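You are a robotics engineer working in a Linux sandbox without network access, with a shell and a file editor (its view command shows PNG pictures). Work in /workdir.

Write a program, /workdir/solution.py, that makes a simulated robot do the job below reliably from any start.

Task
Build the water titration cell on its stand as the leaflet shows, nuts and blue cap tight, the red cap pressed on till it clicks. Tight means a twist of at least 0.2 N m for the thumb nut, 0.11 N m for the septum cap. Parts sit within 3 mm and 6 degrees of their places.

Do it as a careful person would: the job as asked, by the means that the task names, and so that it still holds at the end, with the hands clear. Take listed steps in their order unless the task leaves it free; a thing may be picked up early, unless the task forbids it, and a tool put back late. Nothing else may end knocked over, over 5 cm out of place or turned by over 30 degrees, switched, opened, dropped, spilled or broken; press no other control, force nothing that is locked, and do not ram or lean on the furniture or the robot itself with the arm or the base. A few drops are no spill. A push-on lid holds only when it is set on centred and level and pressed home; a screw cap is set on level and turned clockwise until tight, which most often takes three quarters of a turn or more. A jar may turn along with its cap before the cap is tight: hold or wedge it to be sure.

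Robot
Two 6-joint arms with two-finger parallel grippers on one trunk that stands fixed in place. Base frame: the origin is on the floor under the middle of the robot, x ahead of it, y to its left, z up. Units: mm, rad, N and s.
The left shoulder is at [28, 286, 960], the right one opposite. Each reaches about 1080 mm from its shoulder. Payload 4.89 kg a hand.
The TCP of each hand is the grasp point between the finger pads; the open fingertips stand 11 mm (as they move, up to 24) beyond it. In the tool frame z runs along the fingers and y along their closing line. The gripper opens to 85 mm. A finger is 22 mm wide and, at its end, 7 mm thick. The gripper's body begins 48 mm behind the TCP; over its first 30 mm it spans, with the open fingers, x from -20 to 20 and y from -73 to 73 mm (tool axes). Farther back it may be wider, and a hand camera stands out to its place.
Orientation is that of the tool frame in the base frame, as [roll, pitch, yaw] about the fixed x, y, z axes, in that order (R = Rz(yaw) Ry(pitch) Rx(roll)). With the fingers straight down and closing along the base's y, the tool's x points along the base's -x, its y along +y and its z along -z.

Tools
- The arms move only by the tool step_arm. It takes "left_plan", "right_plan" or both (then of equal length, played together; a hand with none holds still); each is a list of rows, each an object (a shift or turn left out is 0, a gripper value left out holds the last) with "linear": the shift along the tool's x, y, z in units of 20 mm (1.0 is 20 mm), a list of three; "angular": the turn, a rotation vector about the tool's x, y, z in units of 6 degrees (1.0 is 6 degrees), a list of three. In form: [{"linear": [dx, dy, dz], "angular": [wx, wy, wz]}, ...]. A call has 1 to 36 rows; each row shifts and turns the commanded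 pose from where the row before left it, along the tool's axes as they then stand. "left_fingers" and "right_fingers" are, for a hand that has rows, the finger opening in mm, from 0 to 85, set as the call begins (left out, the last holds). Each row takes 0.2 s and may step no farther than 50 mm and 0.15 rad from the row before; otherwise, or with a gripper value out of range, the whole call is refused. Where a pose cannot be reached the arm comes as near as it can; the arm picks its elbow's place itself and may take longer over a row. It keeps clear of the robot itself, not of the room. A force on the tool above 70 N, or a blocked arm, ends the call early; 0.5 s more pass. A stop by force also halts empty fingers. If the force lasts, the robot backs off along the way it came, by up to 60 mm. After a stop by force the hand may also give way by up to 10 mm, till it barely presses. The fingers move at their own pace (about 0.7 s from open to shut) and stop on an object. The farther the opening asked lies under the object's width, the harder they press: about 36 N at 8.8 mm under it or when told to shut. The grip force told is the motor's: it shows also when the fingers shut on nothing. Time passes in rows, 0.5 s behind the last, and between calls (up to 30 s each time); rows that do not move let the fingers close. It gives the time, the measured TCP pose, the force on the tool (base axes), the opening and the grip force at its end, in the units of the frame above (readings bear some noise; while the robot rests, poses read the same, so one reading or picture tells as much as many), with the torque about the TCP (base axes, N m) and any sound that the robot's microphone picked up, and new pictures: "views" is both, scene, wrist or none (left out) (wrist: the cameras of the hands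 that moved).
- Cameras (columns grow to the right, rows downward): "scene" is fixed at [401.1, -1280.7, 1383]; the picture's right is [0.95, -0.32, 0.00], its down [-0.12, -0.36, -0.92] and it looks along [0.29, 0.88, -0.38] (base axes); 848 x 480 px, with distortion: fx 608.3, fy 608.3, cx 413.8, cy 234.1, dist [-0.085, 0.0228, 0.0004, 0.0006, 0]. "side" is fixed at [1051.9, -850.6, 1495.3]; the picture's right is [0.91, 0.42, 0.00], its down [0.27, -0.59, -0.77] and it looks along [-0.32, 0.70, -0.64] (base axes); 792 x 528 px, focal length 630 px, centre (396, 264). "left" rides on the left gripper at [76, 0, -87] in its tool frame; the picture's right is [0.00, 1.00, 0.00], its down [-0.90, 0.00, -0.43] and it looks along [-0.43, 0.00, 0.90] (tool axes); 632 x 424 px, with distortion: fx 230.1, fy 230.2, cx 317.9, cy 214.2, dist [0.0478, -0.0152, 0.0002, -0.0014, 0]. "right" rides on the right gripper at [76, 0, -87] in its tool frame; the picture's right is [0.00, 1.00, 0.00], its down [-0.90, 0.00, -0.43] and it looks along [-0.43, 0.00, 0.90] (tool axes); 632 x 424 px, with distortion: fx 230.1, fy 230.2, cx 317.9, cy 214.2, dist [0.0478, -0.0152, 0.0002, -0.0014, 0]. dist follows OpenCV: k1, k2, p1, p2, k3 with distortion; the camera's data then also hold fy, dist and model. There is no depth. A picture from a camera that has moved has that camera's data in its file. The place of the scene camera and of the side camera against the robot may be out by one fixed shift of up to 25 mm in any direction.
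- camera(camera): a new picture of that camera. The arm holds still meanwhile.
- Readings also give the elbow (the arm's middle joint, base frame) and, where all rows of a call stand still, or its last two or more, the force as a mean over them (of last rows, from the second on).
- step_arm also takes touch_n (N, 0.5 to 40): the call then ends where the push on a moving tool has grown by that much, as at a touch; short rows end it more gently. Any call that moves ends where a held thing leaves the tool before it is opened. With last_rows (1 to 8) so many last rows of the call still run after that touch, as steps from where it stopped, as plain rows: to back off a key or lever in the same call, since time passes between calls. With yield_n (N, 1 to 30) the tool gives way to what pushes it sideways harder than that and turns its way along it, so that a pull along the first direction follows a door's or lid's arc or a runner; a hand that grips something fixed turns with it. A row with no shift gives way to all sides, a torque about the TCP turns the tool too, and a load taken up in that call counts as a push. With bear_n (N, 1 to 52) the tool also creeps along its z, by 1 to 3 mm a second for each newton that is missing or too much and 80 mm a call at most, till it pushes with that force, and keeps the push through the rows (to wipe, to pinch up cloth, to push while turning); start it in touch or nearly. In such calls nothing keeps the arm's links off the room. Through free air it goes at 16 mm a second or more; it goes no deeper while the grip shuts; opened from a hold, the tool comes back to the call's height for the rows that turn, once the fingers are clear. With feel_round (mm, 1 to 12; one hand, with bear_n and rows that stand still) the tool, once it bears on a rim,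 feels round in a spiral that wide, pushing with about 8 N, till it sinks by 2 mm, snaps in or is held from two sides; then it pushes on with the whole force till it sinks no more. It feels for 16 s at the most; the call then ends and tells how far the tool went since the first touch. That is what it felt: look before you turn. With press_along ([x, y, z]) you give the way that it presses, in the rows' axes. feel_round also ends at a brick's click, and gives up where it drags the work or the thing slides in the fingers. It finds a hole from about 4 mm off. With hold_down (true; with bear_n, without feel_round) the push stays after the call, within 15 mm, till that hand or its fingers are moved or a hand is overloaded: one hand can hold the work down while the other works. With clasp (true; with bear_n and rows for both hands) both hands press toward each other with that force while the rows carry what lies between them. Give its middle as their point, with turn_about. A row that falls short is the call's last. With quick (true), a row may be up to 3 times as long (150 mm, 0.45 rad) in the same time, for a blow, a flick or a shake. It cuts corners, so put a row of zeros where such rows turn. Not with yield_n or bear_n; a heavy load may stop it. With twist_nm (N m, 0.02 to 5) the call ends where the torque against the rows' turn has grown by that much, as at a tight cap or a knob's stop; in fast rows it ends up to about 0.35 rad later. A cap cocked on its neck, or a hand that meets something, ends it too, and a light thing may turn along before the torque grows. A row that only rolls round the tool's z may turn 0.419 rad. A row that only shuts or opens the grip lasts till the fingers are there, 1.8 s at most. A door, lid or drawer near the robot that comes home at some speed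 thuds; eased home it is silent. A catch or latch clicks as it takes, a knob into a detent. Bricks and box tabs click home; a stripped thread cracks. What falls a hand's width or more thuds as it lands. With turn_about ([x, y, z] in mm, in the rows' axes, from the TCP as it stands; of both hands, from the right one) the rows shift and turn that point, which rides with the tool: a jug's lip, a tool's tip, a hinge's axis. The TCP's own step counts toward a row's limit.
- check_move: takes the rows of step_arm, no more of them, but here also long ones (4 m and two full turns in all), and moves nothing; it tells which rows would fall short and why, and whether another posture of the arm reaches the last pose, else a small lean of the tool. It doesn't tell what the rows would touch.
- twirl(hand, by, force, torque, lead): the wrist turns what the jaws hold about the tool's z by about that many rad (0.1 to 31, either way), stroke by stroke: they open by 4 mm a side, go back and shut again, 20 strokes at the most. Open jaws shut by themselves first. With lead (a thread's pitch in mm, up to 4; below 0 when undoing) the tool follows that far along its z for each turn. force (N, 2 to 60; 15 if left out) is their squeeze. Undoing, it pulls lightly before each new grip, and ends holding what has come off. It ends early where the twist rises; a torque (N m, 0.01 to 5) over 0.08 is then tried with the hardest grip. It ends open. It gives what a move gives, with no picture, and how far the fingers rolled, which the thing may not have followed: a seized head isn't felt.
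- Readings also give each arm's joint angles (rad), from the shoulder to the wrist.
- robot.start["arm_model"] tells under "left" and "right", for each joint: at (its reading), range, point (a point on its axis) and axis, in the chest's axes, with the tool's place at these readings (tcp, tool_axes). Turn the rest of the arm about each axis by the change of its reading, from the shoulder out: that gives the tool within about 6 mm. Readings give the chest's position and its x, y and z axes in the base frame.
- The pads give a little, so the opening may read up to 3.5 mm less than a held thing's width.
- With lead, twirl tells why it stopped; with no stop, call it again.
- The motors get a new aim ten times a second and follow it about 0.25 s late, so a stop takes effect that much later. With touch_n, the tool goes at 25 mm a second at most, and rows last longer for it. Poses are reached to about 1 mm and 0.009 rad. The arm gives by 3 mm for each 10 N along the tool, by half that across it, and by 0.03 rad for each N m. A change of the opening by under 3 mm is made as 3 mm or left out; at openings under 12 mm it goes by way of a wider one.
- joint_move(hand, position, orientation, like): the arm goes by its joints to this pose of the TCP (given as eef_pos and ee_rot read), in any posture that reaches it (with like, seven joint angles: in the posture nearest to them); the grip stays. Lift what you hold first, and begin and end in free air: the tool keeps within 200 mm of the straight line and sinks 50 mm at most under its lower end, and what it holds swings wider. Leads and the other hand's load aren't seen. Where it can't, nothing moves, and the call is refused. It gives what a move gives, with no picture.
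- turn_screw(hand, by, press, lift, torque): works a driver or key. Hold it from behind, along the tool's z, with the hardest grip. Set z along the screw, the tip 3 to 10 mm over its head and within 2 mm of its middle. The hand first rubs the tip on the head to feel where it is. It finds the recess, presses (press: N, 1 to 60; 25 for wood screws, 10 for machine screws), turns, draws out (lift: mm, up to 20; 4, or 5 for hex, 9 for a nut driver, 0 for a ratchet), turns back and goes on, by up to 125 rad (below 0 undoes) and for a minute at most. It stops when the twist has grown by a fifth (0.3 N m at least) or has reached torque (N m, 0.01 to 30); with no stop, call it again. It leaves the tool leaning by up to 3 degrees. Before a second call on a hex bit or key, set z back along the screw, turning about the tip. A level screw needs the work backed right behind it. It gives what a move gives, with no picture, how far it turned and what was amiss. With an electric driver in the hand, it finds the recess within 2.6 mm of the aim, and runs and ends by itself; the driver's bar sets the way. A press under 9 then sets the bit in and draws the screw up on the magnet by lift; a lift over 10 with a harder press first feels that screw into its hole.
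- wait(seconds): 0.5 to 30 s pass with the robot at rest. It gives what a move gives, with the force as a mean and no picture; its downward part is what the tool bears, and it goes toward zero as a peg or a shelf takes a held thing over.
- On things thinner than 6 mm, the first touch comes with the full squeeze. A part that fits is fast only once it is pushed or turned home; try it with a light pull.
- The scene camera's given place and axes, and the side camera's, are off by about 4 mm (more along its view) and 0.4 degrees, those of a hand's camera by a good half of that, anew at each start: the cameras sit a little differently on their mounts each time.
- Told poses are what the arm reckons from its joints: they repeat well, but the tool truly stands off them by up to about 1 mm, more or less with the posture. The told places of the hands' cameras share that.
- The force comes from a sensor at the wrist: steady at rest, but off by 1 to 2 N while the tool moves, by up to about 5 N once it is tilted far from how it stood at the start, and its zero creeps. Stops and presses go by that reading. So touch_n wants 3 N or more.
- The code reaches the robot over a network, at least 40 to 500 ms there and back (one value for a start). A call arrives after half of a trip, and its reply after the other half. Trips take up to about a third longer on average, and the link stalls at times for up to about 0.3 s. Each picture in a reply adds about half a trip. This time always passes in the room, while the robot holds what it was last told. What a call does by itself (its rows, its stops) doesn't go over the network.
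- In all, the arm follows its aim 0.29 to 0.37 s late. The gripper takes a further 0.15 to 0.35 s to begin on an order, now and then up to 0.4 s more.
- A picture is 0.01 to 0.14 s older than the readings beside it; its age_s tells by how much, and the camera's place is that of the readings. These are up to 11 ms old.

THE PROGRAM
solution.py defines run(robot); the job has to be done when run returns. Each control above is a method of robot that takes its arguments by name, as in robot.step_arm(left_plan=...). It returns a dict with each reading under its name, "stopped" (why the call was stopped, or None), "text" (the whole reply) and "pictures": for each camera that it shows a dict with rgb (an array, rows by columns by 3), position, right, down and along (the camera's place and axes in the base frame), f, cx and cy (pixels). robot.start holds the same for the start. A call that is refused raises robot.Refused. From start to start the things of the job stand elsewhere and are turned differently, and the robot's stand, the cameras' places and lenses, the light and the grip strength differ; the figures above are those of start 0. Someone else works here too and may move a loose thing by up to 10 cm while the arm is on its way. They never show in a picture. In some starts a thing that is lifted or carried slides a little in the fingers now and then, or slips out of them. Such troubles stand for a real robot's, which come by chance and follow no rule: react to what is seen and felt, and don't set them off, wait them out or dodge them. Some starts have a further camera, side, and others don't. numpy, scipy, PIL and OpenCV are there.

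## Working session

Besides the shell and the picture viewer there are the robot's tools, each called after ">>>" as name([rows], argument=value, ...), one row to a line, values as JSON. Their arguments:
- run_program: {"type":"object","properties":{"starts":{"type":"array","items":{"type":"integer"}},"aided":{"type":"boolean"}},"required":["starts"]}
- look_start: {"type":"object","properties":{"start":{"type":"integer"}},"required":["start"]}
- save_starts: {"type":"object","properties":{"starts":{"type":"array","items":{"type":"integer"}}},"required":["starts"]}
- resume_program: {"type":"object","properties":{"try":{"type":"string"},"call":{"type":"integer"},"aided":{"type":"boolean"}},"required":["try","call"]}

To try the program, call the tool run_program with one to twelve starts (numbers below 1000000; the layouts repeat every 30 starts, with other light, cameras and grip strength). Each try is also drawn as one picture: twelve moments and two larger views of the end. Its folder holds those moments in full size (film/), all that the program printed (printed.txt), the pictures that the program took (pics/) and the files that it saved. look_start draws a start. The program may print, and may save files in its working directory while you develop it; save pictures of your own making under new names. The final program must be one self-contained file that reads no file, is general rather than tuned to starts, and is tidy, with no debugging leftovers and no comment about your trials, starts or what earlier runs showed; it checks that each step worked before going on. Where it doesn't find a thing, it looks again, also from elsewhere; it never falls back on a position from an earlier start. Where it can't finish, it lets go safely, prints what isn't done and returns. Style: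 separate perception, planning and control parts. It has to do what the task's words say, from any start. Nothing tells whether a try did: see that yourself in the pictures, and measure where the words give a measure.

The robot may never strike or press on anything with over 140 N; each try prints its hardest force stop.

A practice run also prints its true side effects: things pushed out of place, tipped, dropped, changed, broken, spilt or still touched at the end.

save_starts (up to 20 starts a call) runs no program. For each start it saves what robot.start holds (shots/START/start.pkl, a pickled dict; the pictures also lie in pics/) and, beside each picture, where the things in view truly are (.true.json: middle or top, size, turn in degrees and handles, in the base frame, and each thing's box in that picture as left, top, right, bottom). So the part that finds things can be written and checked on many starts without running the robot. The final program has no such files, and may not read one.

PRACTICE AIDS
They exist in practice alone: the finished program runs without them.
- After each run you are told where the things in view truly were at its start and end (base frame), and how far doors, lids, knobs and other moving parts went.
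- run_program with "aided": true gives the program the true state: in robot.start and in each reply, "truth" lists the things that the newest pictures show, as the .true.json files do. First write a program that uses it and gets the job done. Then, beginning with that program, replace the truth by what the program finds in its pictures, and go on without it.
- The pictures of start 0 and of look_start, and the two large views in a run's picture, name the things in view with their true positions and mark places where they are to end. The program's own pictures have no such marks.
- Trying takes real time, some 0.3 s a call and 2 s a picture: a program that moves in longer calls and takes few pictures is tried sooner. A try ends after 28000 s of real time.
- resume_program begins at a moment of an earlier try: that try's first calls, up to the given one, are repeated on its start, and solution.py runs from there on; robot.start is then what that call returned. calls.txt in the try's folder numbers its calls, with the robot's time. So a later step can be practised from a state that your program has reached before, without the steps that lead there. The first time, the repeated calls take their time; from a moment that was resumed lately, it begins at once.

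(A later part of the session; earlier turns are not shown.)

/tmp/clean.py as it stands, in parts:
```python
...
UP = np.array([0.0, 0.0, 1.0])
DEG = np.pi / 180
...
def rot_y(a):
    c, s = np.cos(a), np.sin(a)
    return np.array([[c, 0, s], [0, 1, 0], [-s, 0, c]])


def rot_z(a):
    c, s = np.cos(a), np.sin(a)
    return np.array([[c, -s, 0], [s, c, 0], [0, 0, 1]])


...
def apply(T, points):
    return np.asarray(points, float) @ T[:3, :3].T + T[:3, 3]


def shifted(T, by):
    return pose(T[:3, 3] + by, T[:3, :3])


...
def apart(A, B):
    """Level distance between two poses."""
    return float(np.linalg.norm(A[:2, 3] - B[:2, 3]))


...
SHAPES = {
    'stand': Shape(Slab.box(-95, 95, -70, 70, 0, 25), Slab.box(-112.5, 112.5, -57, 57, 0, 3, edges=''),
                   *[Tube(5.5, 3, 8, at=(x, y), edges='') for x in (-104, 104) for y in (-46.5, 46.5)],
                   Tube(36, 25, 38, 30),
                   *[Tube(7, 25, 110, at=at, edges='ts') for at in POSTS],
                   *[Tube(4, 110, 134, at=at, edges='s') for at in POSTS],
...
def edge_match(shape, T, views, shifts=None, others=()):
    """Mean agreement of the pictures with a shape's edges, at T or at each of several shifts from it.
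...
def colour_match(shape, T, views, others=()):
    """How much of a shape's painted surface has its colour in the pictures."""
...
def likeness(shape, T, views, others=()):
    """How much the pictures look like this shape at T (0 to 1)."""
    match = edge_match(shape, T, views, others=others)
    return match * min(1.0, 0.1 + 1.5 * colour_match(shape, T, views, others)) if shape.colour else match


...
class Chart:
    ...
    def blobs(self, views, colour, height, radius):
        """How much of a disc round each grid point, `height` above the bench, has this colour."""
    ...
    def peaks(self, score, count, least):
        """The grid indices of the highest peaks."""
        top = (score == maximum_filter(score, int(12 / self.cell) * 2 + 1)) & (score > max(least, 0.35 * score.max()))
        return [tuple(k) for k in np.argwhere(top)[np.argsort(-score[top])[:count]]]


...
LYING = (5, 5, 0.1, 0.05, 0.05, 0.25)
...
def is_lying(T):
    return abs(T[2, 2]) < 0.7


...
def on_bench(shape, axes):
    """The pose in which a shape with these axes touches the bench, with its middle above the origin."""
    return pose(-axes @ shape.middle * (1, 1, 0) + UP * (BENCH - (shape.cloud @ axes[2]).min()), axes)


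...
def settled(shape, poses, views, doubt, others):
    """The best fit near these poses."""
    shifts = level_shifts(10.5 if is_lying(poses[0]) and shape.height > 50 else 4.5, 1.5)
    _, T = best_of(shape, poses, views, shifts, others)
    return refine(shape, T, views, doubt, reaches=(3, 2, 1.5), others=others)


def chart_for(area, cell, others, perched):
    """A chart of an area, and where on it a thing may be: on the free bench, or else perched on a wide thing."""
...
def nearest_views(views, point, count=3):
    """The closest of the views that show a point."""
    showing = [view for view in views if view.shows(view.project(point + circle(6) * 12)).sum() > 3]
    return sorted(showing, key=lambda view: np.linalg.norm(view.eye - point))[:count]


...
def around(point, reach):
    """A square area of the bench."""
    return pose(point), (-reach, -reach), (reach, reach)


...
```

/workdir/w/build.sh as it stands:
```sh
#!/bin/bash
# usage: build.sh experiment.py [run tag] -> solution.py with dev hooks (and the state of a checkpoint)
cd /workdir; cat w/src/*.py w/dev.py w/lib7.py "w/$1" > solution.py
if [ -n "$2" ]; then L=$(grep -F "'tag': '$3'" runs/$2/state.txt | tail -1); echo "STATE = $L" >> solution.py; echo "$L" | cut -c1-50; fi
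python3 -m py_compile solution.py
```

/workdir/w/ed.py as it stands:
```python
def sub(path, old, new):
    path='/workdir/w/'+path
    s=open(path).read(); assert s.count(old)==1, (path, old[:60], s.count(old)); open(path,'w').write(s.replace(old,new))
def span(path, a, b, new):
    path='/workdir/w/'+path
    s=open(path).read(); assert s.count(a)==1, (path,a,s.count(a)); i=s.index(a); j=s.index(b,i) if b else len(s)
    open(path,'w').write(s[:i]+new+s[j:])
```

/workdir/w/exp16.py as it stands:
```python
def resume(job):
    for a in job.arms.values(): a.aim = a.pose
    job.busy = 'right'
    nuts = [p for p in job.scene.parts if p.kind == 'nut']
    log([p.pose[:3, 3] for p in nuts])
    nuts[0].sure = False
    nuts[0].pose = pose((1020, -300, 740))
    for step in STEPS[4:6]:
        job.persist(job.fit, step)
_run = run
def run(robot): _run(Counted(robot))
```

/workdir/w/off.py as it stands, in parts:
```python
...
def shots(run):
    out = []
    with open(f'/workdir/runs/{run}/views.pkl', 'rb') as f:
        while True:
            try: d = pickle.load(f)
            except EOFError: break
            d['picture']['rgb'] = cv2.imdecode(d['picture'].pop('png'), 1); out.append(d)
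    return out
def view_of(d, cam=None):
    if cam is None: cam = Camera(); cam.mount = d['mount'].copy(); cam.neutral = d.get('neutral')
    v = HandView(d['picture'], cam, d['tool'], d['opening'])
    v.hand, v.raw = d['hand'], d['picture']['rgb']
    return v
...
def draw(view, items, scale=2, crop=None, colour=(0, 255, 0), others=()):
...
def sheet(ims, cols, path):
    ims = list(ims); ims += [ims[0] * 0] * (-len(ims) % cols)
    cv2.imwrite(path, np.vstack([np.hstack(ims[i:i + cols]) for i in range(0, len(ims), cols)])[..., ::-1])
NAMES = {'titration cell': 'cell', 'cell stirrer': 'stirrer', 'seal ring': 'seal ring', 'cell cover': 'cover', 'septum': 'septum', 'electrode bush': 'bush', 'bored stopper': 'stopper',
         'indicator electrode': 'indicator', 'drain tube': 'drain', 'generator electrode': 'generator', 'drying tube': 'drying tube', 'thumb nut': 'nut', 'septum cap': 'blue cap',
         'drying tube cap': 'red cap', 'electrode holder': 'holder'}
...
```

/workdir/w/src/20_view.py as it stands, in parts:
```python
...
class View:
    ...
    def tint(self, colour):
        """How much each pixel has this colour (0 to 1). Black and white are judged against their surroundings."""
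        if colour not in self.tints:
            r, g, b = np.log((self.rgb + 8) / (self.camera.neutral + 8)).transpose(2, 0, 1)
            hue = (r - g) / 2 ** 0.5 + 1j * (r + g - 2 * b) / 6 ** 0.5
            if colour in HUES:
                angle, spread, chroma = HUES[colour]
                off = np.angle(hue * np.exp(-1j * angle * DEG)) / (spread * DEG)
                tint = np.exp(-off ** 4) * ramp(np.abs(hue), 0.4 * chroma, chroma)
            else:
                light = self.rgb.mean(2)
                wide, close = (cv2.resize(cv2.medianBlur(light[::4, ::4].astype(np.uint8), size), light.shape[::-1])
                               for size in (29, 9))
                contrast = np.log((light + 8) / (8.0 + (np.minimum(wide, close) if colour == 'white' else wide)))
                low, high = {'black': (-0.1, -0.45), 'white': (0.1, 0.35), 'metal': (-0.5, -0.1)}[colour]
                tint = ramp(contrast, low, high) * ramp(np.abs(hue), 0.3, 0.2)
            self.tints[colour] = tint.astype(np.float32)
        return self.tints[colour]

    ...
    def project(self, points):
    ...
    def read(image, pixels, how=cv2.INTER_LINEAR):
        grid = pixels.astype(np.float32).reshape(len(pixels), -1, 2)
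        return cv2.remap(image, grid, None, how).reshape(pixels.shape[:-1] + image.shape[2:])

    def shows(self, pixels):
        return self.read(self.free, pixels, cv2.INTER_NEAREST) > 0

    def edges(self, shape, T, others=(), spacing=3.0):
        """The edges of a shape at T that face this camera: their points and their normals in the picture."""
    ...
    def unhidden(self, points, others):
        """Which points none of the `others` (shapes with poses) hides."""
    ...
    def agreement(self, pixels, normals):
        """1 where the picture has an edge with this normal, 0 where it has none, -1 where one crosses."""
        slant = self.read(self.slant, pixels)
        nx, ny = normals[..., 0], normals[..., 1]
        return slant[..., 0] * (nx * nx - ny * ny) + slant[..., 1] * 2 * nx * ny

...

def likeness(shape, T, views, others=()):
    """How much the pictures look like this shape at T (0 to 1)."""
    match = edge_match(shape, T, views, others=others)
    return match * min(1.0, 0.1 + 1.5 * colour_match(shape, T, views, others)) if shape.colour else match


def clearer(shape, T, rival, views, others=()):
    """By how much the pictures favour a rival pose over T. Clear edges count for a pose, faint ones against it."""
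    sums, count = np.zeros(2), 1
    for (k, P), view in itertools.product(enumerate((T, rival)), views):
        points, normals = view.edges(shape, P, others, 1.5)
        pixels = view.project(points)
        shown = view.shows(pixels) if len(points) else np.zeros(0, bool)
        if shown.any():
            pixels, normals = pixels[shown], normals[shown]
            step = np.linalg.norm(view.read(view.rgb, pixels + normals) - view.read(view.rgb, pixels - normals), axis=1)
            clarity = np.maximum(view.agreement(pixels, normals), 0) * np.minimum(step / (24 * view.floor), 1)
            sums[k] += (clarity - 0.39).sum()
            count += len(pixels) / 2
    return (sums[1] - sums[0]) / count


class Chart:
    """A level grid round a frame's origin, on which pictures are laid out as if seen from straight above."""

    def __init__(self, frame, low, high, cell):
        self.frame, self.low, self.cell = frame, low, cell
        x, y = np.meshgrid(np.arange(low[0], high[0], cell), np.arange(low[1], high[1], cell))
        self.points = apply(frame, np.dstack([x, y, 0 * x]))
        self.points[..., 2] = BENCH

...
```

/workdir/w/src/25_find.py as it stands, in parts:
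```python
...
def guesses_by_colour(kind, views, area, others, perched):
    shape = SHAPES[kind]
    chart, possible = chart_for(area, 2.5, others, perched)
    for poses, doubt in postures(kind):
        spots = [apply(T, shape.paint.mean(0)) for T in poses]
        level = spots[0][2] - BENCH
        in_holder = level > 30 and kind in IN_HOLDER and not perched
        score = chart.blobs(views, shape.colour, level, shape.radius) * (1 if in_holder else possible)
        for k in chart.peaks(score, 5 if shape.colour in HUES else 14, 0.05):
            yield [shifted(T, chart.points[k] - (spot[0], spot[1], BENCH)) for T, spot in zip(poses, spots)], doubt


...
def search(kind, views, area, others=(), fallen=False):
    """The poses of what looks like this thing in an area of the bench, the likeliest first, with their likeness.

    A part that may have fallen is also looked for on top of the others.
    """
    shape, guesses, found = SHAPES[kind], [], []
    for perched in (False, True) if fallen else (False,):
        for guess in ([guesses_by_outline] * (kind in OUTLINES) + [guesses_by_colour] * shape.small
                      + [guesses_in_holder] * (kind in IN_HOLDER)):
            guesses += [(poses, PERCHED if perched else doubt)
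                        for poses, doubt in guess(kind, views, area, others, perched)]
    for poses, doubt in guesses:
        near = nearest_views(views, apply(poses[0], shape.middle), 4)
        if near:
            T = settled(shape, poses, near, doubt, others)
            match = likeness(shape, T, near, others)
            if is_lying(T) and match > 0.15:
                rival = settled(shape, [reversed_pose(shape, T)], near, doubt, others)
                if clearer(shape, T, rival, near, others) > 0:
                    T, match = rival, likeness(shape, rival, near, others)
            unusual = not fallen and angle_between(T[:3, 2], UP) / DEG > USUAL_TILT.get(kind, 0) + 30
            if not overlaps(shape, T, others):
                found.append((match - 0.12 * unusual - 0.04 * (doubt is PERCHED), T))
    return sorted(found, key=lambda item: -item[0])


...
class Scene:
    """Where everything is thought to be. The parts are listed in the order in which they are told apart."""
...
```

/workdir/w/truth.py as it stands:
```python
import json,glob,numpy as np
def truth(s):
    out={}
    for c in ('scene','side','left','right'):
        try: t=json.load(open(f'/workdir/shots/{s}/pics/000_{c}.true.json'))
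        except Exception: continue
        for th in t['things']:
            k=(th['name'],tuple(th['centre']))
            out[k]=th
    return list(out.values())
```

```bash
cd /workdir/w; sed -n 20,80p off.py; cat > t50.py <<'EOF'
from off import *
D=shots('036_start600'); V=[view_of(d) for d in D[:12]]
others=[(SHAPES[k],T) for k,T,f,ih in D[1]['things'] if k!='drying tube']
print([k for k,*_ in D[1]['things']])
sh=SHAPES['nut']; P=np.array([1033,-320,0.])
for name,views in (('first3',V[:3]),('6',V[:6]),('12',V)):
    near=nearest_views(views,P+UP*752,4); print(name,[np.round(np.linalg.norm(v.eye-P-UP*752)) for v in near])
    res=[]
    for yaw in range(0,360,20):
        T=settled(sh,[shifted(on_bench(sh,rot_z(yaw*DEG)@rot_y(np.pi/2)),P)],near,LYING,others)
        res.append((likeness(sh,T,near,others),edge_match(sh,T,near,others=others),colour_match(sh,T,near,others),yaw,apply(T,sh.middle)))
    for r in sorted(res,key=lambda r:-r[0])[:3]: print('  ',np.round(r[:4],2),r[4])
    chart,possible=chart_for(around(P,200),2.5,others,False)
    s=chart.blobs(views,'metal',12.5,12.5)*possible
    print('  peaks',[(chart.points[k][:2].round().tolist(),round(float(s[k]),2)) for k in chart.peaks(s,14,0.05)])
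EOF
python3 t50.py
```

```text
    return out
def view_of(d, cam=None):
    if cam is None: cam = Camera(); cam.mount = d['mount'].copy(); cam.neutral = d.get('neutral')
    v = HandView(d['picture'], cam, d['tool'], d['opening'])
    v.hand, v.raw = d['hand'], d['picture']['rgb']
    return v
SURVEYS = {int(p.split('start')[-1]): os.path.basename(p) for p in sorted(glob.glob('/workdir/runs/01[23]_start*'))}
def draw(view, items, scale=2, crop=None, colour=(0, 255, 0), others=()):
    im = cv2.resize(view.raw, None, fx=scale, fy=scale, interpolation=cv2.INTER_CUBIC)
    for shape, T in items:
        p, _ = view.edges(shape, T, others)
        if len(p):
            for u in view.project(p):
                cv2.circle(im, tuple(np.round(((u + 0.5) * scale - 0.5)).astype(int)), 0 if scale < 4 else 1, colour, -1)
    if crop is not None:
        c = (view.project(crop[0]) + 0.5) * scale; r = crop[1] * scale
        im = cv2.getRectSubPix(im, (2 * r, 2 * r), (float(round(c[0])) - 0.5, float(round(c[1])) - 0.5))
    return im
def sheet(ims, cols, path):
    ims = list(ims); ims += [ims[0] * 0] * (-len(ims) % cols)
    cv2.imwrite(path, np.vstack([np.hstack(ims[i:i + cols]) for i in range(0, len(ims), cols)])[..., ::-1])
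NAMES = {'titration cell': 'cell', 'cell stirrer': 'stirrer', 'seal ring': 'seal ring', 'cell cover': 'cover', 'septum': 'septum', 'electrode bush': 'bush', 'bored stopper': 'stopper',
         'indicator electrode': 'indicator', 'drain tube': 'drain', 'generator electrode': 'generator', 'drying tube': 'drying tube', 'thumb nut': 'nut', 'septum cap': 'blue cap',
         'drying tube cap': 'red cap', 'electrode holder': 'holder'}
def true_poses(s):
    out = []
    for t in truth(s % 30):
        k = NAMES.get(t['name'])
        if not k: continue
        sh = SHAPES[k]; R = rot_z(t['yaw'] * DEG)
        if k == 'stirrer': R = R @ rot_y(np.pi / 2)
        elif t['tilt'] > 170: R = R @ rot_y(np.pi)
        elif t['tilt'] > 60: R = R @ rot_y(t['tilt'] * DEG)
        c = np.array(t['centre'], float)
        if t['tilt'] < 10 and k != 'stirrer': c[2] = (744 if k in ('drain', 'indicator') else 764 if k == 'septum' else 740) + sh.height / 2
        if k == 'stirrer': c[2] = 744.5
        out.append((k, pose(c - R @ sh.middle, R), t['tilt']))
    return out
ROUGH = pickle.load(open('/workdir/w/stand_rough.pkl', 'rb'))
def state(run, tag):
    L=[l for l in open(f'/workdir/runs/{run}/state.txt') if f"'tag': '{tag}'" in l][-1]
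    def rich(x):
        if isinstance(x, dict): return np.array(x['nd']) if 'nd' in x else {k: rich(v) for k, v in x.items()}
        return [rich(v) for v in x] if isinstance(x, list) else x
    st=rich(eval(L)); sc=Scene()
    for t,d in zip((sc.stand, sc.leaflet, sc.holder, *sc.parts), st['things']): t.__dict__.update(d)
    return sc
['stand', 'leaflet', 'holder', 'cover', 'cell', 'seal ring', 'generator', 'blue cap', 'red cap', 'indicator', 'drain', 'septum', 'stopper', 'drying tube', 'nut', 'bush', 'stirrer']
first3 [np.float64(336.0), np.float64(348.0), np.float64(356.0)]
   [  0.44   0.45   0.59 200.  ] [1035.13 -319.6   752.5 ]
   [  0.42   0.44   0.57 220.  ] [1034.75 -319.3   752.5 ]
   [ 0.39  0.39  0.7  40.  ] [1032.29 -320.64  752.5 ]
  peaks [([1230.0, -460.0], 0.41), ([978.0, -190.0], 0.37), ([1003.0, -242.0], 0.37), ([963.0, -458.0], 0.37), ([833.0, -290.0], 0.36), ([940.0, -512.0], 0.36), ([1140.0, -482.0], 0.35), ([1230.0, -138.0], 0.35), ([1156.0, -325.0], 0.34), ([1138.0, -328.0], 0.34), ([1048.0, -318.0], 0.34), ([896.0, -520.0], 0.34), ([998.0, -332.0], 0.34), ([858.0, -272.0], 0.34)]
6 [np.float64(237.0), np.float64(243.0), np.float64(245.0), np.float64(336.0)]
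   [  0.52   0.52   0.6  220.  ] [1034.76 -319.12  752.5 ]
   [  0.52   0.52   0.62 200.  ] [1035.18 -319.29  752.5 ]
   [ 0.45  0.45  0.74 40.  ] [1032.61 -320.6   752.5 ]
  peaks [([1230.0, -245.0], 0.4), ([1230.0, -460.0], 0.4), ([973.0, -192.0], 0.38), ([1006.0, -242.0], 0.38), ([1138.0, -520.0], 0.37), ([960.0, -460.0], 0.37), ([1143.0, -465.0], 0.36), ([940.0, -518.0], 0.36), ([903.0, -488.0], 0.36), ([1048.0, -318.0], 0.36), ([998.0, -330.0], 0.35), ([1133.0, -328.0], 0.35), ([1230.0, -138.0], 0.35), ([1156.0, -325.0], 0.35)]
12 [np.float64(212.0), np.float64(212.0), np.float64(222.0), np.float64(223.0)]
   [ 0.48  0.48  0.68 40.  ] [1032.73 -320.91  752.5 ]
   [  0.47   0.5    0.56 220.  ] [1035.39 -319.54  752.5 ]
   [ 0.47  0.47  0.69 20.  ] [1032.9  -320.88  752.5 ]
  peaks [([1230.0, -245.0], 0.45), ([1203.0, -478.0], 0.42), ([1140.0, -520.0], 0.41), ([970.0, -195.0], 0.39), ([1006.0, -242.0], 0.38), ([908.0, -492.0], 0.37), ([958.0, -465.0], 0.37), ([1050.0, -320.0], 0.37), ([1230.0, -460.0], 0.36), ([1136.0, -475.0], 0.36), ([1148.0, -450.0], 0.36), ([998.0, -330.0], 0.35), ([1030.0, -292.0], 0.35), ([1133.0, -328.0], 0.35)]
```

```bash
cd /workdir/w; cp -r src bak/src_036; cat > /tmp/e.py <<'EOF'
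import sys; sys.path.insert(0,'/workdir/w')
from ed import *
sub('src/20_view.py', '''def clearer(shape''', '''def shows_through(shape, T, views, others):
    """How clearly the pictures show those edges of the other things that a shape at T would hide."""
    total, count, middle = 0.0, 8, apply(T, shape.middle)
    near = [(other, P) for other, P in others if cdist([middle], apply(P, other.cloud)).min() < 2 * shape.extent]
    for view, (other, P) in itertools.product(views, near):
        points, normals = view.edges(other, P, others)
        hidden = ~view.unhidden(points, [(shape, T)])
        if hidden.any():
            pixels = view.project(points[hidden])
            total += view.agreement(pixels, normals[hidden]) @ view.shows(pixels)
            count += view.shows(pixels).sum()
    return total / count


def clearer(shape''')
sub('src/20_view.py', '''        """How much each pixel has this colour (0 to 1). Black and white are judged against their surroundings."""
        if colour not in self.tints:
''', '''        """How much each pixel has this colour (0 to 1). Black and white are judged against their surroundings."""
        if colour == 'edgy':
            return np.hypot(self.slant[..., 0], self.slant[..., 1])
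        if colour not in self.tints:
''')
sub('src/25_find.py', '''        score = chart.blobs(views, shape.colour, level, shape.radius) * (1 if in_holder else possible)
''', '''        colour = 'edgy' if shape.colour == 'metal' else shape.colour
        score = chart.blobs(views, colour, level, shape.radius) * (1 if in_holder else possible)
''')
EOF
python3 /tmp/e.py; cat > t50.py <<'EOF'
from off import *
D=shots('036_start600'); V=[view_of(d) for d in D[:22]]
others=[(SHAPES[k],T) for k,T,f,ih in D[1]['things'] if k!='drying tube']
sh=SHAPES['nut']; P=np.array([1033,-320,0.]); S=D[1]['things'][0][1]
for name,views,area in (('first3',V[:3],around(np.array([1020,-300,740.]),200)),('6',V[:6],around(P,50)),('12',V[:12],around(P,200)),('all',V,(S,*Scene.WORK_AREA))):
    t0=time.time(); F=search('nut',views,area,others,True); print(name,len(F),f'{time.time()-t0:.0f}s')
    for m,T in F[:9]:
        near=nearest_views(views,apply(T,sh.middle),4)
        print('  ',round(m,2),apply(T,sh.middle).round(),T[2,2].round(1),'through',round(shows_through(sh,T,near,others),2))
EOF
python3 t50.py
```

```text
first3 97 4s
   0.53 [ 937. -325.  775.] -1.0 through 0.71
   0.48 [ 937. -325.  776.] -1.0 through 0.71
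   0.46 [1022. -316.  748.] 1.0 through 0.0
   0.44 [1035. -320.  752.] 0.0 through 0.0
   0.43 [1217. -455.  752.] 0.0 through 0.0
   0.43 [1022. -316.  748.] -1.0 through 0.0
   0.41 [ 928. -106.  777.] 0.2 through 0.27
   0.37 [ 939. -326.  777.] 1.0 through 0.7
   0.37 [ 939. -326.  777.] 1.0 through 0.7
6 14 1s
   0.52 [1035. -319.  753.] 0.0 through 0.0
   0.42 [1022. -320.  748.] -1.0 through 0.0
   0.42 [1024. -317.  748.] 1.0 through 0.0
   0.35 [1036. -321.  748.] 1.0 through 0.0
   0.33 [1038. -322.  748.] -1.0 through 0.0
   0.32 [1039. -322.  748.] -1.0 through 0.0
   0.31 [1034. -321.  748.] 1.0 through 0.0
   0.21 [1075. -317.  752.] 0.0 through 0.15
   0.1 [1082. -270.  752.] -0.0 through 0.56
12 103 6s
   0.47 [1035. -320.  753.] 0.0 through 0.0
   0.46 [ 917. -487.  748.] -1.0 through 0.0
   0.46 [1019. -317.  748.] -1.0 through 0.0
   0.45 [ 936. -324.  774.] -1.0 through 0.51
   0.41 [ 916. -484.  748.] 1.0 through 0.0
   0.4 [1025. -317.  748.] 1.0 through 0.0
   0.33 [1224. -459.  753.] 0.0 through 0.0
   0.33 [ 914. -468.  782.] -0.1 through 0.4
   0.32 [ 909. -287.  783.] -0.1 through 0.69
all 110 9s
   0.47 [1021. -319.  748.] -1.0 through 0.0
   0.47 [1035. -320.  753.] 0.0 through 0.0
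   0.45 [ 937. -323.  773.] -1.0 through 0.55
   0.43 [887. -63. 881.] -1.0 through 0.74
   0.42 [887. -63. 881.] -1.0 through 0.75
   0.41 [887. -63. 882.] 1.0 through 0.71
   0.41 [887. -63. 882.] 1.0 through 0.71
   0.41 [1023. -316.  748.] 1.0 through 0.0
   0.38 [ 935. -323.  777.] -1.0 through 0.52
```

```bash
cd /workdir/w; cat > t51.py <<'EOF'
from off import *
D=shots('036_start600'); V=[view_of(d) for d in D[:12]]
others=[(SHAPES[k],T) for k,T,f,ih in D[1]['things'] if k!='drying tube']
sh=SHAPES['nut']; P=np.array([1033,-320,0.])
F=search('nut',V,around(P,50),others,True)
A=next(T for m,T in F if is_lying(T)); B=next(T for m,T in F if not is_lying(T))
near=nearest_views(V,apply(A,sh.middle),4); ims=[]
for items in ([],[(sh,A)],[(sh,B)]):
    for v in near: ims.append(draw(v,items,5,(apply(A,sh.middle),30)))
print([[round(edge_match(sh,T,[v],others=others),2) for v in near] for T in (A,B)], clearer(sh,B,A,near,others))
sheet(ims,4,'a.png')
EOF
python3 t51.py
```

```text
[[np.float64(0.41), np.float64(0.38), np.float64(0.52), np.float64(0.52)], [np.float64(0.39), np.float64(0.37), np.float64(0.47), np.float64(0.48)]] 0.30647176349061156
```

View /workdir/w/a.png

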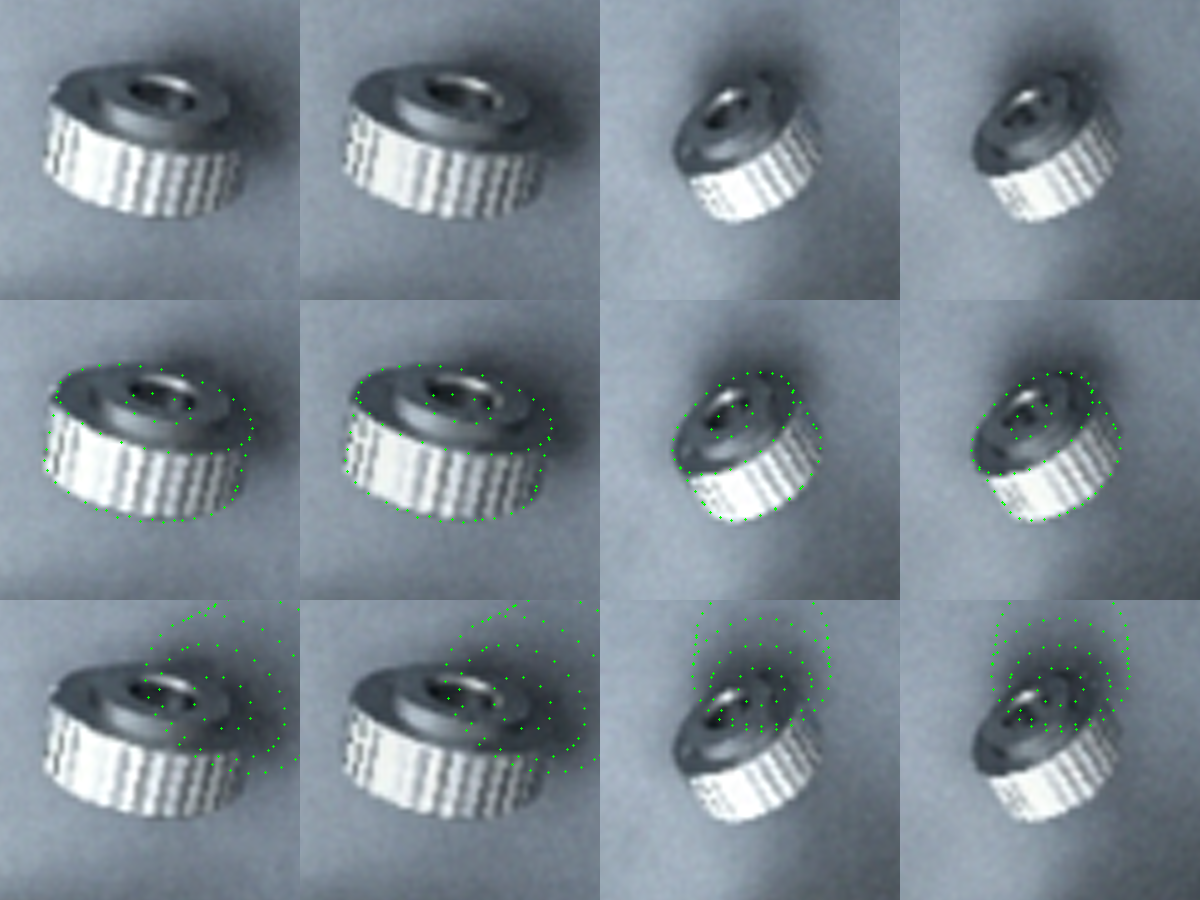

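```bash
cd /workdir/w; cat > /tmp/e.py <<'EOF'
import sys; sys.path.insert(0,'/workdir/w')
from ed import *
span('src/20_view.py', "def clearer(shape", "class Chart", '''def clarities(shape, T, views, others=()):
    """How sharply the pictures show each point of a shape's edges (0 to 1)."""
    found = [[]]
    for view in views:
        points, normals = view.edges(shape, T, others, 1.5)
        pixels = view.project(points)
        shown = view.shows(pixels) if len(points) else np.zeros(0, bool)
        if shown.any():
            pixels, normals = pixels[shown], normals[shown]
            step = np.linalg.norm(view.read(view.rgb, pixels + normals) - view.read(view.rgb, pixels - normals), axis=1)
            found.append(np.maximum(view.agreement(pixels, normals), 0) * np.minimum(step / (24 * view.floor), 1))
    return np.concatenate(found)


def clearer(shape, T, rival, views, others=()):
    """By how much the pictures favour a rival pose over T. Clear edges count for a pose, faint ones against it."""
    own, rivals = (clarities(shape, P, views, others) - 0.39 for P in (T, rival))
    return (rivals.sum() - own.sum()) / (1 + (len(own) + len(rivals)) / 2)


''')
EOF
python3 /tmp/e.py; cat > t52.py <<'EOF'
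from off import *
from multiprocessing import Pool
sh=SHAPES['nut']
def one(run):
    try: D=shots(run)
    except Exception: return ''
    n=next((i for i,d in enumerate(D) if sum(k=='nut' for k,*_ in d['things'])==2),None)
    if n is None or n<8: return ''
    V=[view_of(d) for d in D[1:n]]; th=D[n]['things']; out=run
    nuts=[T for k,T,*_ in th if k=='nut']; others=[(SHAPES[k],T) for k,T,*_ in th if k!='nut']
    F=search('nut',V,(th[0][1],*Scene.WORK_AREA),others,True)
    true,false=[],[]
    for m,T in F[:14]:
        near=nearest_views(V,apply(T,sh.middle),4); c=clarities(sh,T,near,others).mean(); t=shows_through(sh,T,near,others)
        d=min(apart(T,P) for P in nuts)
        if d<2 and T[2,2]>0.9: true.append((m,c,t))
        elif d>8: false.append((m,c,t))
    f=lambda L:' '.join('%.2f/%.2f/%.2f'%x for x in L)
    true=sorted({tuple(np.round(x,1)):x for x in true}.values(),reverse=True)
    return f'{run} TRUE {f(true[:2])} FALSE {f(false[:4])}'
runs=[os.path.basename(p) for p in sorted(glob.glob('/workdir/runs/03[013]_start*'))]
with Pool(os.cpu_count()) as p:
    for o in p.imap(one,runs):
        if o: print(o,flush=True)
EOF
nproc; timeout 560 python3 t52.py
```

```text
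2
031_start150 TRUE 0.75/0.74/0.00 0.73/0.72/0.00 FALSE 0.46/0.47/0.00 0.40/0.50/0.76 0.39/0.50/0.76 0.36/0.45/0.00
031_start153 TRUE 0.62/0.68/0.00 0.60/0.60/0.00 FALSE 0.36/0.49/0.69 0.35/0.28/0.27 0.35/0.29/0.00 0.33/0.46/0.45
031_start154 TRUE 0.73/0.76/0.00 0.63/0.58/0.00 FALSE 0.34/0.23/0.00 0.31/0.46/0.00 0.30/0.19/0.00 0.30/0.29/0.60
031_start155 TRUE 0.77/0.81/0.00 0.73/0.75/0.00 FALSE 0.39/0.51/0.71 0.36/0.39/0.00 0.33/0.44/0.60 0.31/0.39/0.00
031_start156 TRUE 0.68/0.68/0.00 FALSE 0.39/0.43/0.00 0.34/0.38/0.67 0.27/0.20/0.60 0.26/0.41/0.73
031_start158 TRUE 0.76/0.75/0.00 0.63/0.62/0.00 FALSE 0.36/0.45/0.00 0.32/0.14/0.00 0.30/0.21/0.00 0.30/0.27/0.59
031_start162 TRUE 0.50/0.50/0.00 FALSE 0.42/0.50/0.66 0.38/0.47/0.66 0.38/0.42/0.00 0.37/0.41/0.00
031_start167 TRUE 0.70/0.77/0.00 0.69/0.71/0.00 FALSE 0.47/0.48/0.75 0.41/0.40/0.75 0.36/0.25/0.33 0.34/0.14/0.00
031_start168 TRUE 0.71/0.77/0.00 FALSE 0.37/0.44/0.71 0.31/0.38/0.71 0.30/0.35/0.33 0.30/0.41/0.62
031_start171 TRUE 0.60/0.52/0.00 0.59/0.61/0.00 FALSE 0.37/0.44/0.46 0.35/0.46/0.66 0.34/0.19/0.00 0.31/0.41/0.19
031_start172 TRUE 0.63/0.66/0.00 0.58/0.59/0.00 FALSE 0.46/0.55/0.71 0.44/0.55/0.69 0.44/0.55/0.68 0.32/0.41/0.00
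031_start176 TRUE 0.72/0.74/0.00 0.66/0.62/0.00 FALSE 0.47/0.50/0.00 0.35/0.32/0.33 0.35/0.38/0.53 0.34/0.20/0.00
033_start600 TRUE 0.70/0.69/0.00 FALSE 0.40/0.45/0.71 0.36/0.27/0.64 0.35/0.38/0.00 0.31/0.38/0.00
033_start606 TRUE 0.71/0.67/0.00 0.64/0.65/0.00 FALSE 0.36/0.24/0.00 0.35/0.40/0.61 0.34/0.40/0.61 0.33/0.41/0.00
033_start607 TRUE 0.61/0.61/0.00 FALSE 0.36/0.34/0.00 0.34/0.25/0.52 0.33/0.30/0.61 0.29/0.23/0.59
033_start611 TRUE 0.75/0.78/0.00 0.59/0.61/0.00 FALSE 0.30/0.25/0.33 0.28/0.12/0.00 0.25/0.33/0.48 0.23/0.15/0.53
033_start612 TRUE 0.60/0.56/0.00 FALSE 0.41/0.45/0.00 0.39/0.42/0.67 0.39/0.46/0.70 0.31/0.16/0.00
033_start613 TRUE 0.76/0.83/0.00 0.65/0.50/0.00 FALSE 0.35/0.39/0.00 0.32/0.28/0.27 0.31/0.26/0.27 0.29/0.43/0.77
033_start614 TRUE 0.67/0.70/0.00 FALSE 0.41/0.47/0.00 0.40/0.49/0.27 0.39/0.45/0.61 0.36/0.43/0.61
033_start615 TRUE 0.66/0.63/0.00 0.60/0.60/0.00 FALSE 0.37/0.33/0.58 0.36/0.28/0.65 0.35/0.37/0.00 0.33/0.38/0.67
033_start616 TRUE 0.72/0.72/0.00 FALSE 0.44/0.43/0.00 0.36/0.42/0.00 0.32/0.31/0.59 0.32/0.15/0.00
033_start617 TRUE 0.74/0.78/0.00 0.73/0.72/0.00 FALSE 0.34/0.18/0.00 0.31/0.13/0.00 0.29/0.22/0.00 0.27/0.33/0.00
033_start618 TRUE 0.70/0.73/0.00 0.67/0.65/0.00 FALSE 0.40/0.49/0.79 0.37/0.43/0.00 0.36/0.48/0.79 0.31/0.40/0.77
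033_start619 TRUE 0.64/0.65/0.00 0.55/0.50/0.00 FALSE 0.44/0.49/0.69 0.43/0.49/0.69 0.36/0.39/0.00 0.35/0.40/0.59
```

```bash
cd /workdir/w; cat > /tmp/e.py <<'EOF'
import sys; sys.path.insert(0,'/workdir/w')
from ed import *
sub('src/20_view.py', '''    """How much the pictures look like this shape at T (0 to 1)."""
    match = edge_match(shape, T, views, others=others)
''', '''    """How much the pictures look like this shape at T (0 to 1). Metal is told from a shadow by its sharp edges."""
    match = edge_match(shape, T, views, others=others)
    if shape.colour == 'metal' and match > 0:
        match = min(match, 1.5 * clarities(shape, T, views, others).mean())
''')
sub('src/25_find.py', '''            unusual = not fallen and''', '''            if fallen and match > 0.2 and shape.colour in ('metal', 'white'):
                match -= 0.4 * max(shows_through(shape, T, near, others), 0)
            unusual = not fallen and''')
s=open('/workdir/w/src/20_view.py').read()
i=s.index('def clarities'); j=s.index('def clearer'); blk=s[i:j]; s=s[:i]+s[j:]
k=s.index('def likeness'); s=s[:k]+blk+s[k:]
s=s.replace('''        """How much each pixel has this colour (0 to 1). Black and white are judged against their surroundings."""
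        if colour == 'edgy':
''','''        """How much each pixel has this colour (0 to 1). Black and white are judged against their surroundings;
        'edgy' stands for any edge.
        """
        if colour == 'edgy':
''')
open('/workdir/w/src/20_view.py','w').write(s)
EOF
python3 /tmp/e.py; python3 t50.py; ./build.sh exp16.py 033_start600 done3; python3 - <<'EOF'
import re
s=open('/workdir/w/exp16.py').read()
s=s.replace("    nuts[0].sure = False\n","    nuts[0].sure = False\n    job.scene['drying tube'].pose = shifted(on_bench(SHAPES['drying tube'], rot_z(99 * DEG) @ rot_y(np.pi / 2)), (752, 332, 0))\n")
open('/workdir/w/exp16.py','w').write(s)
EOF
./build.sh exp16.py 033_start600 done3
```

```text
first3 97 5s
   0.44 [1035. -320.  752.] 0.0 through 0.0
   0.43 [1217. -455.  752.] 0.0 through 0.0
   0.38 [1022. -316.  748.] 1.0 through 0.0
   0.38 [1022. -316.  748.] -1.0 through 0.0
   0.35 [1208. -451.  753.] -0.0 through 0.0
   0.33 [1036. -320.  748.] 1.0 through 0.0
   0.3 [ 928. -106.  777.] 0.2 through 0.27
   0.3 [1037. -321.  748.] -1.0 through 0.0
   0.29 [1037. -321.  748.] -1.0 through 0.0
6 14 1s
   0.52 [1035. -319.  753.] 0.0 through 0.0
   0.35 [1036. -321.  748.] 1.0 through 0.0
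   0.33 [1022. -320.  748.] -1.0 through 0.0
   0.33 [1024. -317.  748.] 1.0 through 0.0
   0.33 [1038. -322.  748.] -1.0 through 0.0
   0.32 [1039. -322.  748.] -1.0 through 0.0
   0.31 [1034. -321.  748.] 1.0 through 0.0
   0.15 [1075. -317.  752.] 0.0 through 0.15
   0.1 [1082. -270.  752.] -0.0 through 0.56
12 103 7s
   0.47 [1035. -320.  753.] 0.0 through 0.0
   0.46 [ 917. -487.  748.] -1.0 through 0.0
   0.41 [ 916. -484.  748.] 1.0 through 0.0
   0.37 [1025. -317.  748.] 1.0 through 0.0
   0.33 [1224. -459.  753.] 0.0 through 0.0
   0.33 [1019. -317.  748.] -1.0 through 0.0
   0.29 [1036. -322.  748.] 1.0 through 0.0
   0.26 [1040. -322.  748.] -1.0 through 0.0
   0.26 [1039. -322.  748.] -1.0 through 0.0
all 110 11s
   0.47 [1035. -320.  753.] 0.0 through 0.0
   0.38 [1021. -319.  748.] -1.0 through 0.0
   0.36 [724. 328. 752.] -0.0 through 0.0
   0.35 [1023. -316.  748.] 1.0 through 0.0
   0.35 [775. 336. 753.] 0.0 through 0.0
   0.31 [1143. -632.  752.] -0.0 through 0.0
   0.3 [723. 326. 748.] -1.0 through 0.0
   0.3 [1037. -322.  748.] 1.0 through 0.0
   0.28 [721. 329. 748.] 1.0 through 0.0
{'tag': 'done3', 'call': 152, 'things': [{'kind': 
{'tag': 'done3', 'call': 152, 'things': [{'kind': 
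```

>>> resume_program(try="032_start600", call=333)

```text
start 600: the program ran to its end; ended at 1781 s after 504 calls; force stops 0; side effects: none; picture: runs/037_start600/film.png
truly, at the start (base frame, mm): titration cell middle [769.0, 54.0, 780.0], turned 117.0 degrees; cell stirrer middle [814.0, -247.0, 745.0], turned -116.0 degrees; seal ring middle [1048.0, 291.0, 744.0], turned 91.0 degrees; cell cover middle [736.0, 237.0, 752.0], turned 3.0 degrees; septum middle [865.0, -424.0, 771.0], turned -105.0 degrees; electrode bush middle [687.0, -181.0, 752.0], turned -177.0 degrees; bored stopper middle [793.0, -457.0, 751.0], turned 2.0 degrees; indicator electrode middle [917.0, -414.0, 794.0], turned -105.0 degrees; drain tube middle [904.0, -459.0, 788.0], turned -105.0 degrees; generator electrode middle [702.0, -257.0, 783.0], turned 89.0 degrees; drying tube middle [997.0, -81.0, 775.0], turned -42.0 degrees; thumb nut middle [876.0, -236.0, 747.0], turned 155.0 degrees; thumb nut middle [773.0, -177.0, 747.0], turned 141.0 degrees; septum cap middle [989.0, -218.0, 750.0], turned -38.0 degrees; drying tube cap middle [712.0, -110.0, 746.0], turned 175.0 degrees
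truly, at the end (base frame, mm): titration cell middle [870.0, -80.0, 806.0], turned 102.0 degrees; seal ring middle [871.0, -80.0, 846.0], turned 75.0 degrees; cell cover middle [870.0, -80.0, 862.0], turned -90.0 degrees; septum middle [865.0, -424.0, 771.0], turned -105.0 degrees; electrode bush middle [687.0, -181.0, 752.0], turned -177.0 degrees; bored stopper middle [793.0, -457.0, 751.0], turned 2.0 degrees; indicator electrode middle [917.0, -414.0, 794.0], turned -105.0 degrees; drain tube middle [904.0, -459.0, 788.0], turned -105.0 degrees; generator electrode middle [702.0, -257.0, 783.0], turned 89.0 degrees; drying tube middle [752.0, 332.0, 751.0], turned -81.0 degrees; thumb nut middle [900.0, -8.0, 868.0], turned 79.0 degrees; thumb nut middle [900.0, -152.0, 868.0], turned 174.0 degrees; septum cap middle [989.0, -218.0, 750.0], turned -38.0 degrees; drying tube cap middle [712.0, -110.0, 746.0], turned 175.0 degrees
Trying again, as the nut is turned another way than it seemed.
Not done: septum, blue cap, stopper, bush, drain, indicator, generator, drying tube, red cap.
```

```bash
cd /workdir; grep -vE "^   (#|shot)|stroke [0-9]+ False" runs/037_start600/log.txt | cut -c1-150 | head -50; cd w; cp -r src bak/src_038; ./build.sh exp11.py; tail -3 ../solution.py
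```

```text
[array([ 875.69, -236.59,  740.  ]), array([ 773.25, -177.78,  740.  ])]
   locate nut [(0.46, array([1035., -319.,  752.]), 0.0), (0.45, array([1215., -454.,  752.]), 0.0)]
   locate nut [(0.49, array([1035., -319.,  753.]), 0.0), (0.35, array([1021., -319.,  748.]), -1.0)]
STAGE nut right 7.0 [ 718.83 -560.05  740.  ] 0.0 1.0 [37, 52] 25.5
   rival -0.06 [2.3 4.6]
   rival -0.11 [2.3 3.3]
   seen nut [ 1.86 -0.5  -1.28] 0.57
PLAN nut right 5.2 tilt [22, 22] hold [ 0.03  0.   29.21] 35.5
   rival 0.05 [4.5 2.1]
   seen nut [ -3.98   1.07 -14.57] 0.5
TROUBLE the nut is turned another way than it seemed
STAGE nut right 5.1 [ 723.69 -565.76  758.5 ] -1.0 0.0 [45, 45] 25.5
   rival -0.06 [1.6 6.5]
   seen nut [ 1.11 -0.22 -1.11] 0.34
   locate nut [(0.55, array([ 719., -560.,  752.]), 0.0), (0.48, array([ 716., -559.,  748.]), 1.0)]
   locate nut [(0.47, array([ 716., -563.,  752.]), 0.0), (0.39, array([ 719., -561.,  748.]), -1.0)]
STAGE nut right 5.1 [ 718.83 -560.05  740.  ] 0.0 1.0 [36, 52] 25.5
   rival -0.15 [4.4 7.3]
   rival -0.14 [4.4 4. ]
   seen nut [ 1.5   4.23 -1.02] 0.45
PLAN nut right 5.2 tilt [22, 22] hold [ 0.03  0.   29.21] 35.5
   rival -0.15 [1.3 2.9]
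   seen nut [ 0.45  1.18 -0.18] 0.71
   mark [ 0.33 -0.98] 0.01 0.87
   mark [-0.53 -2.05] 0.01 0.36
   in hand [array([0.9, 0. , 0. ]), array([-2.2,  0.3,  2.4])] [array([0., 0., 0.]), array([-0.,  3.,  0.])] [0.44 0.48]
   LEFT nut 14.4 of 15
   LEFT after feeling 7.8
   AIM nut right yaw -105 vision [-0.53 -2.05] final [-0.35  0.16]
  stroke 6 True left 6.3 twist 0.04 [1.19 2.63 0.13] False
  stroke 8 True left 4.0 twist 0.03 [-1.39 -0.19 -3.57] False
  stroke 12 True left 4.3 twist 0.05 [1.7  2.24 2.51] False
  stroke 14 True left 3.6 twist 0.03 [0.16 0.01 0.18] False
  stroke 22 True left 1.0 twist -0.0 [-3.54  0.34  0.47] False
  stroke 24 True left 0.2 twist 0.02 [2.39 2.24 0.03] False
  stroke 26 True left -0.0 twist 0.43 [ 0.   -0.32  0.48] False
   TOP nut 1.3
== checkpoint done4 call 523 cpu 18
PLAN nut right 2.3 tilt [0, 0] hold [ 0.    0.   26.46] 35.5
   rival -0.08 [0.1 1.7]
   seen nut [ 0.07  0.12 -0.  ] 0.73
   mark [0.05 0.63] 0.12 0.73
   mark [ 0.02 -0.71] 0.12 0.26
   in hand [array([0.2, 0.1, 0. ]), array([ 2.3,  0.1, -2. ])] [array([0., 0., 0.]), array([-0., -6., -0.])] [0.52 0.58]
   LEFT nut 8.1 of 15
   AIM nut right yaw -120 vision [ 0.02 -0.71] final [-0.05  0.1 ]
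  stroke 24 True left 0.6 twist 0.33 [-0.13 -0.32  2.9 ] False
   TOP nut -0.2
== checkpoint done5 call 653 cpu 21

_run = run
def run(robot): _run(Counted(robot))
```

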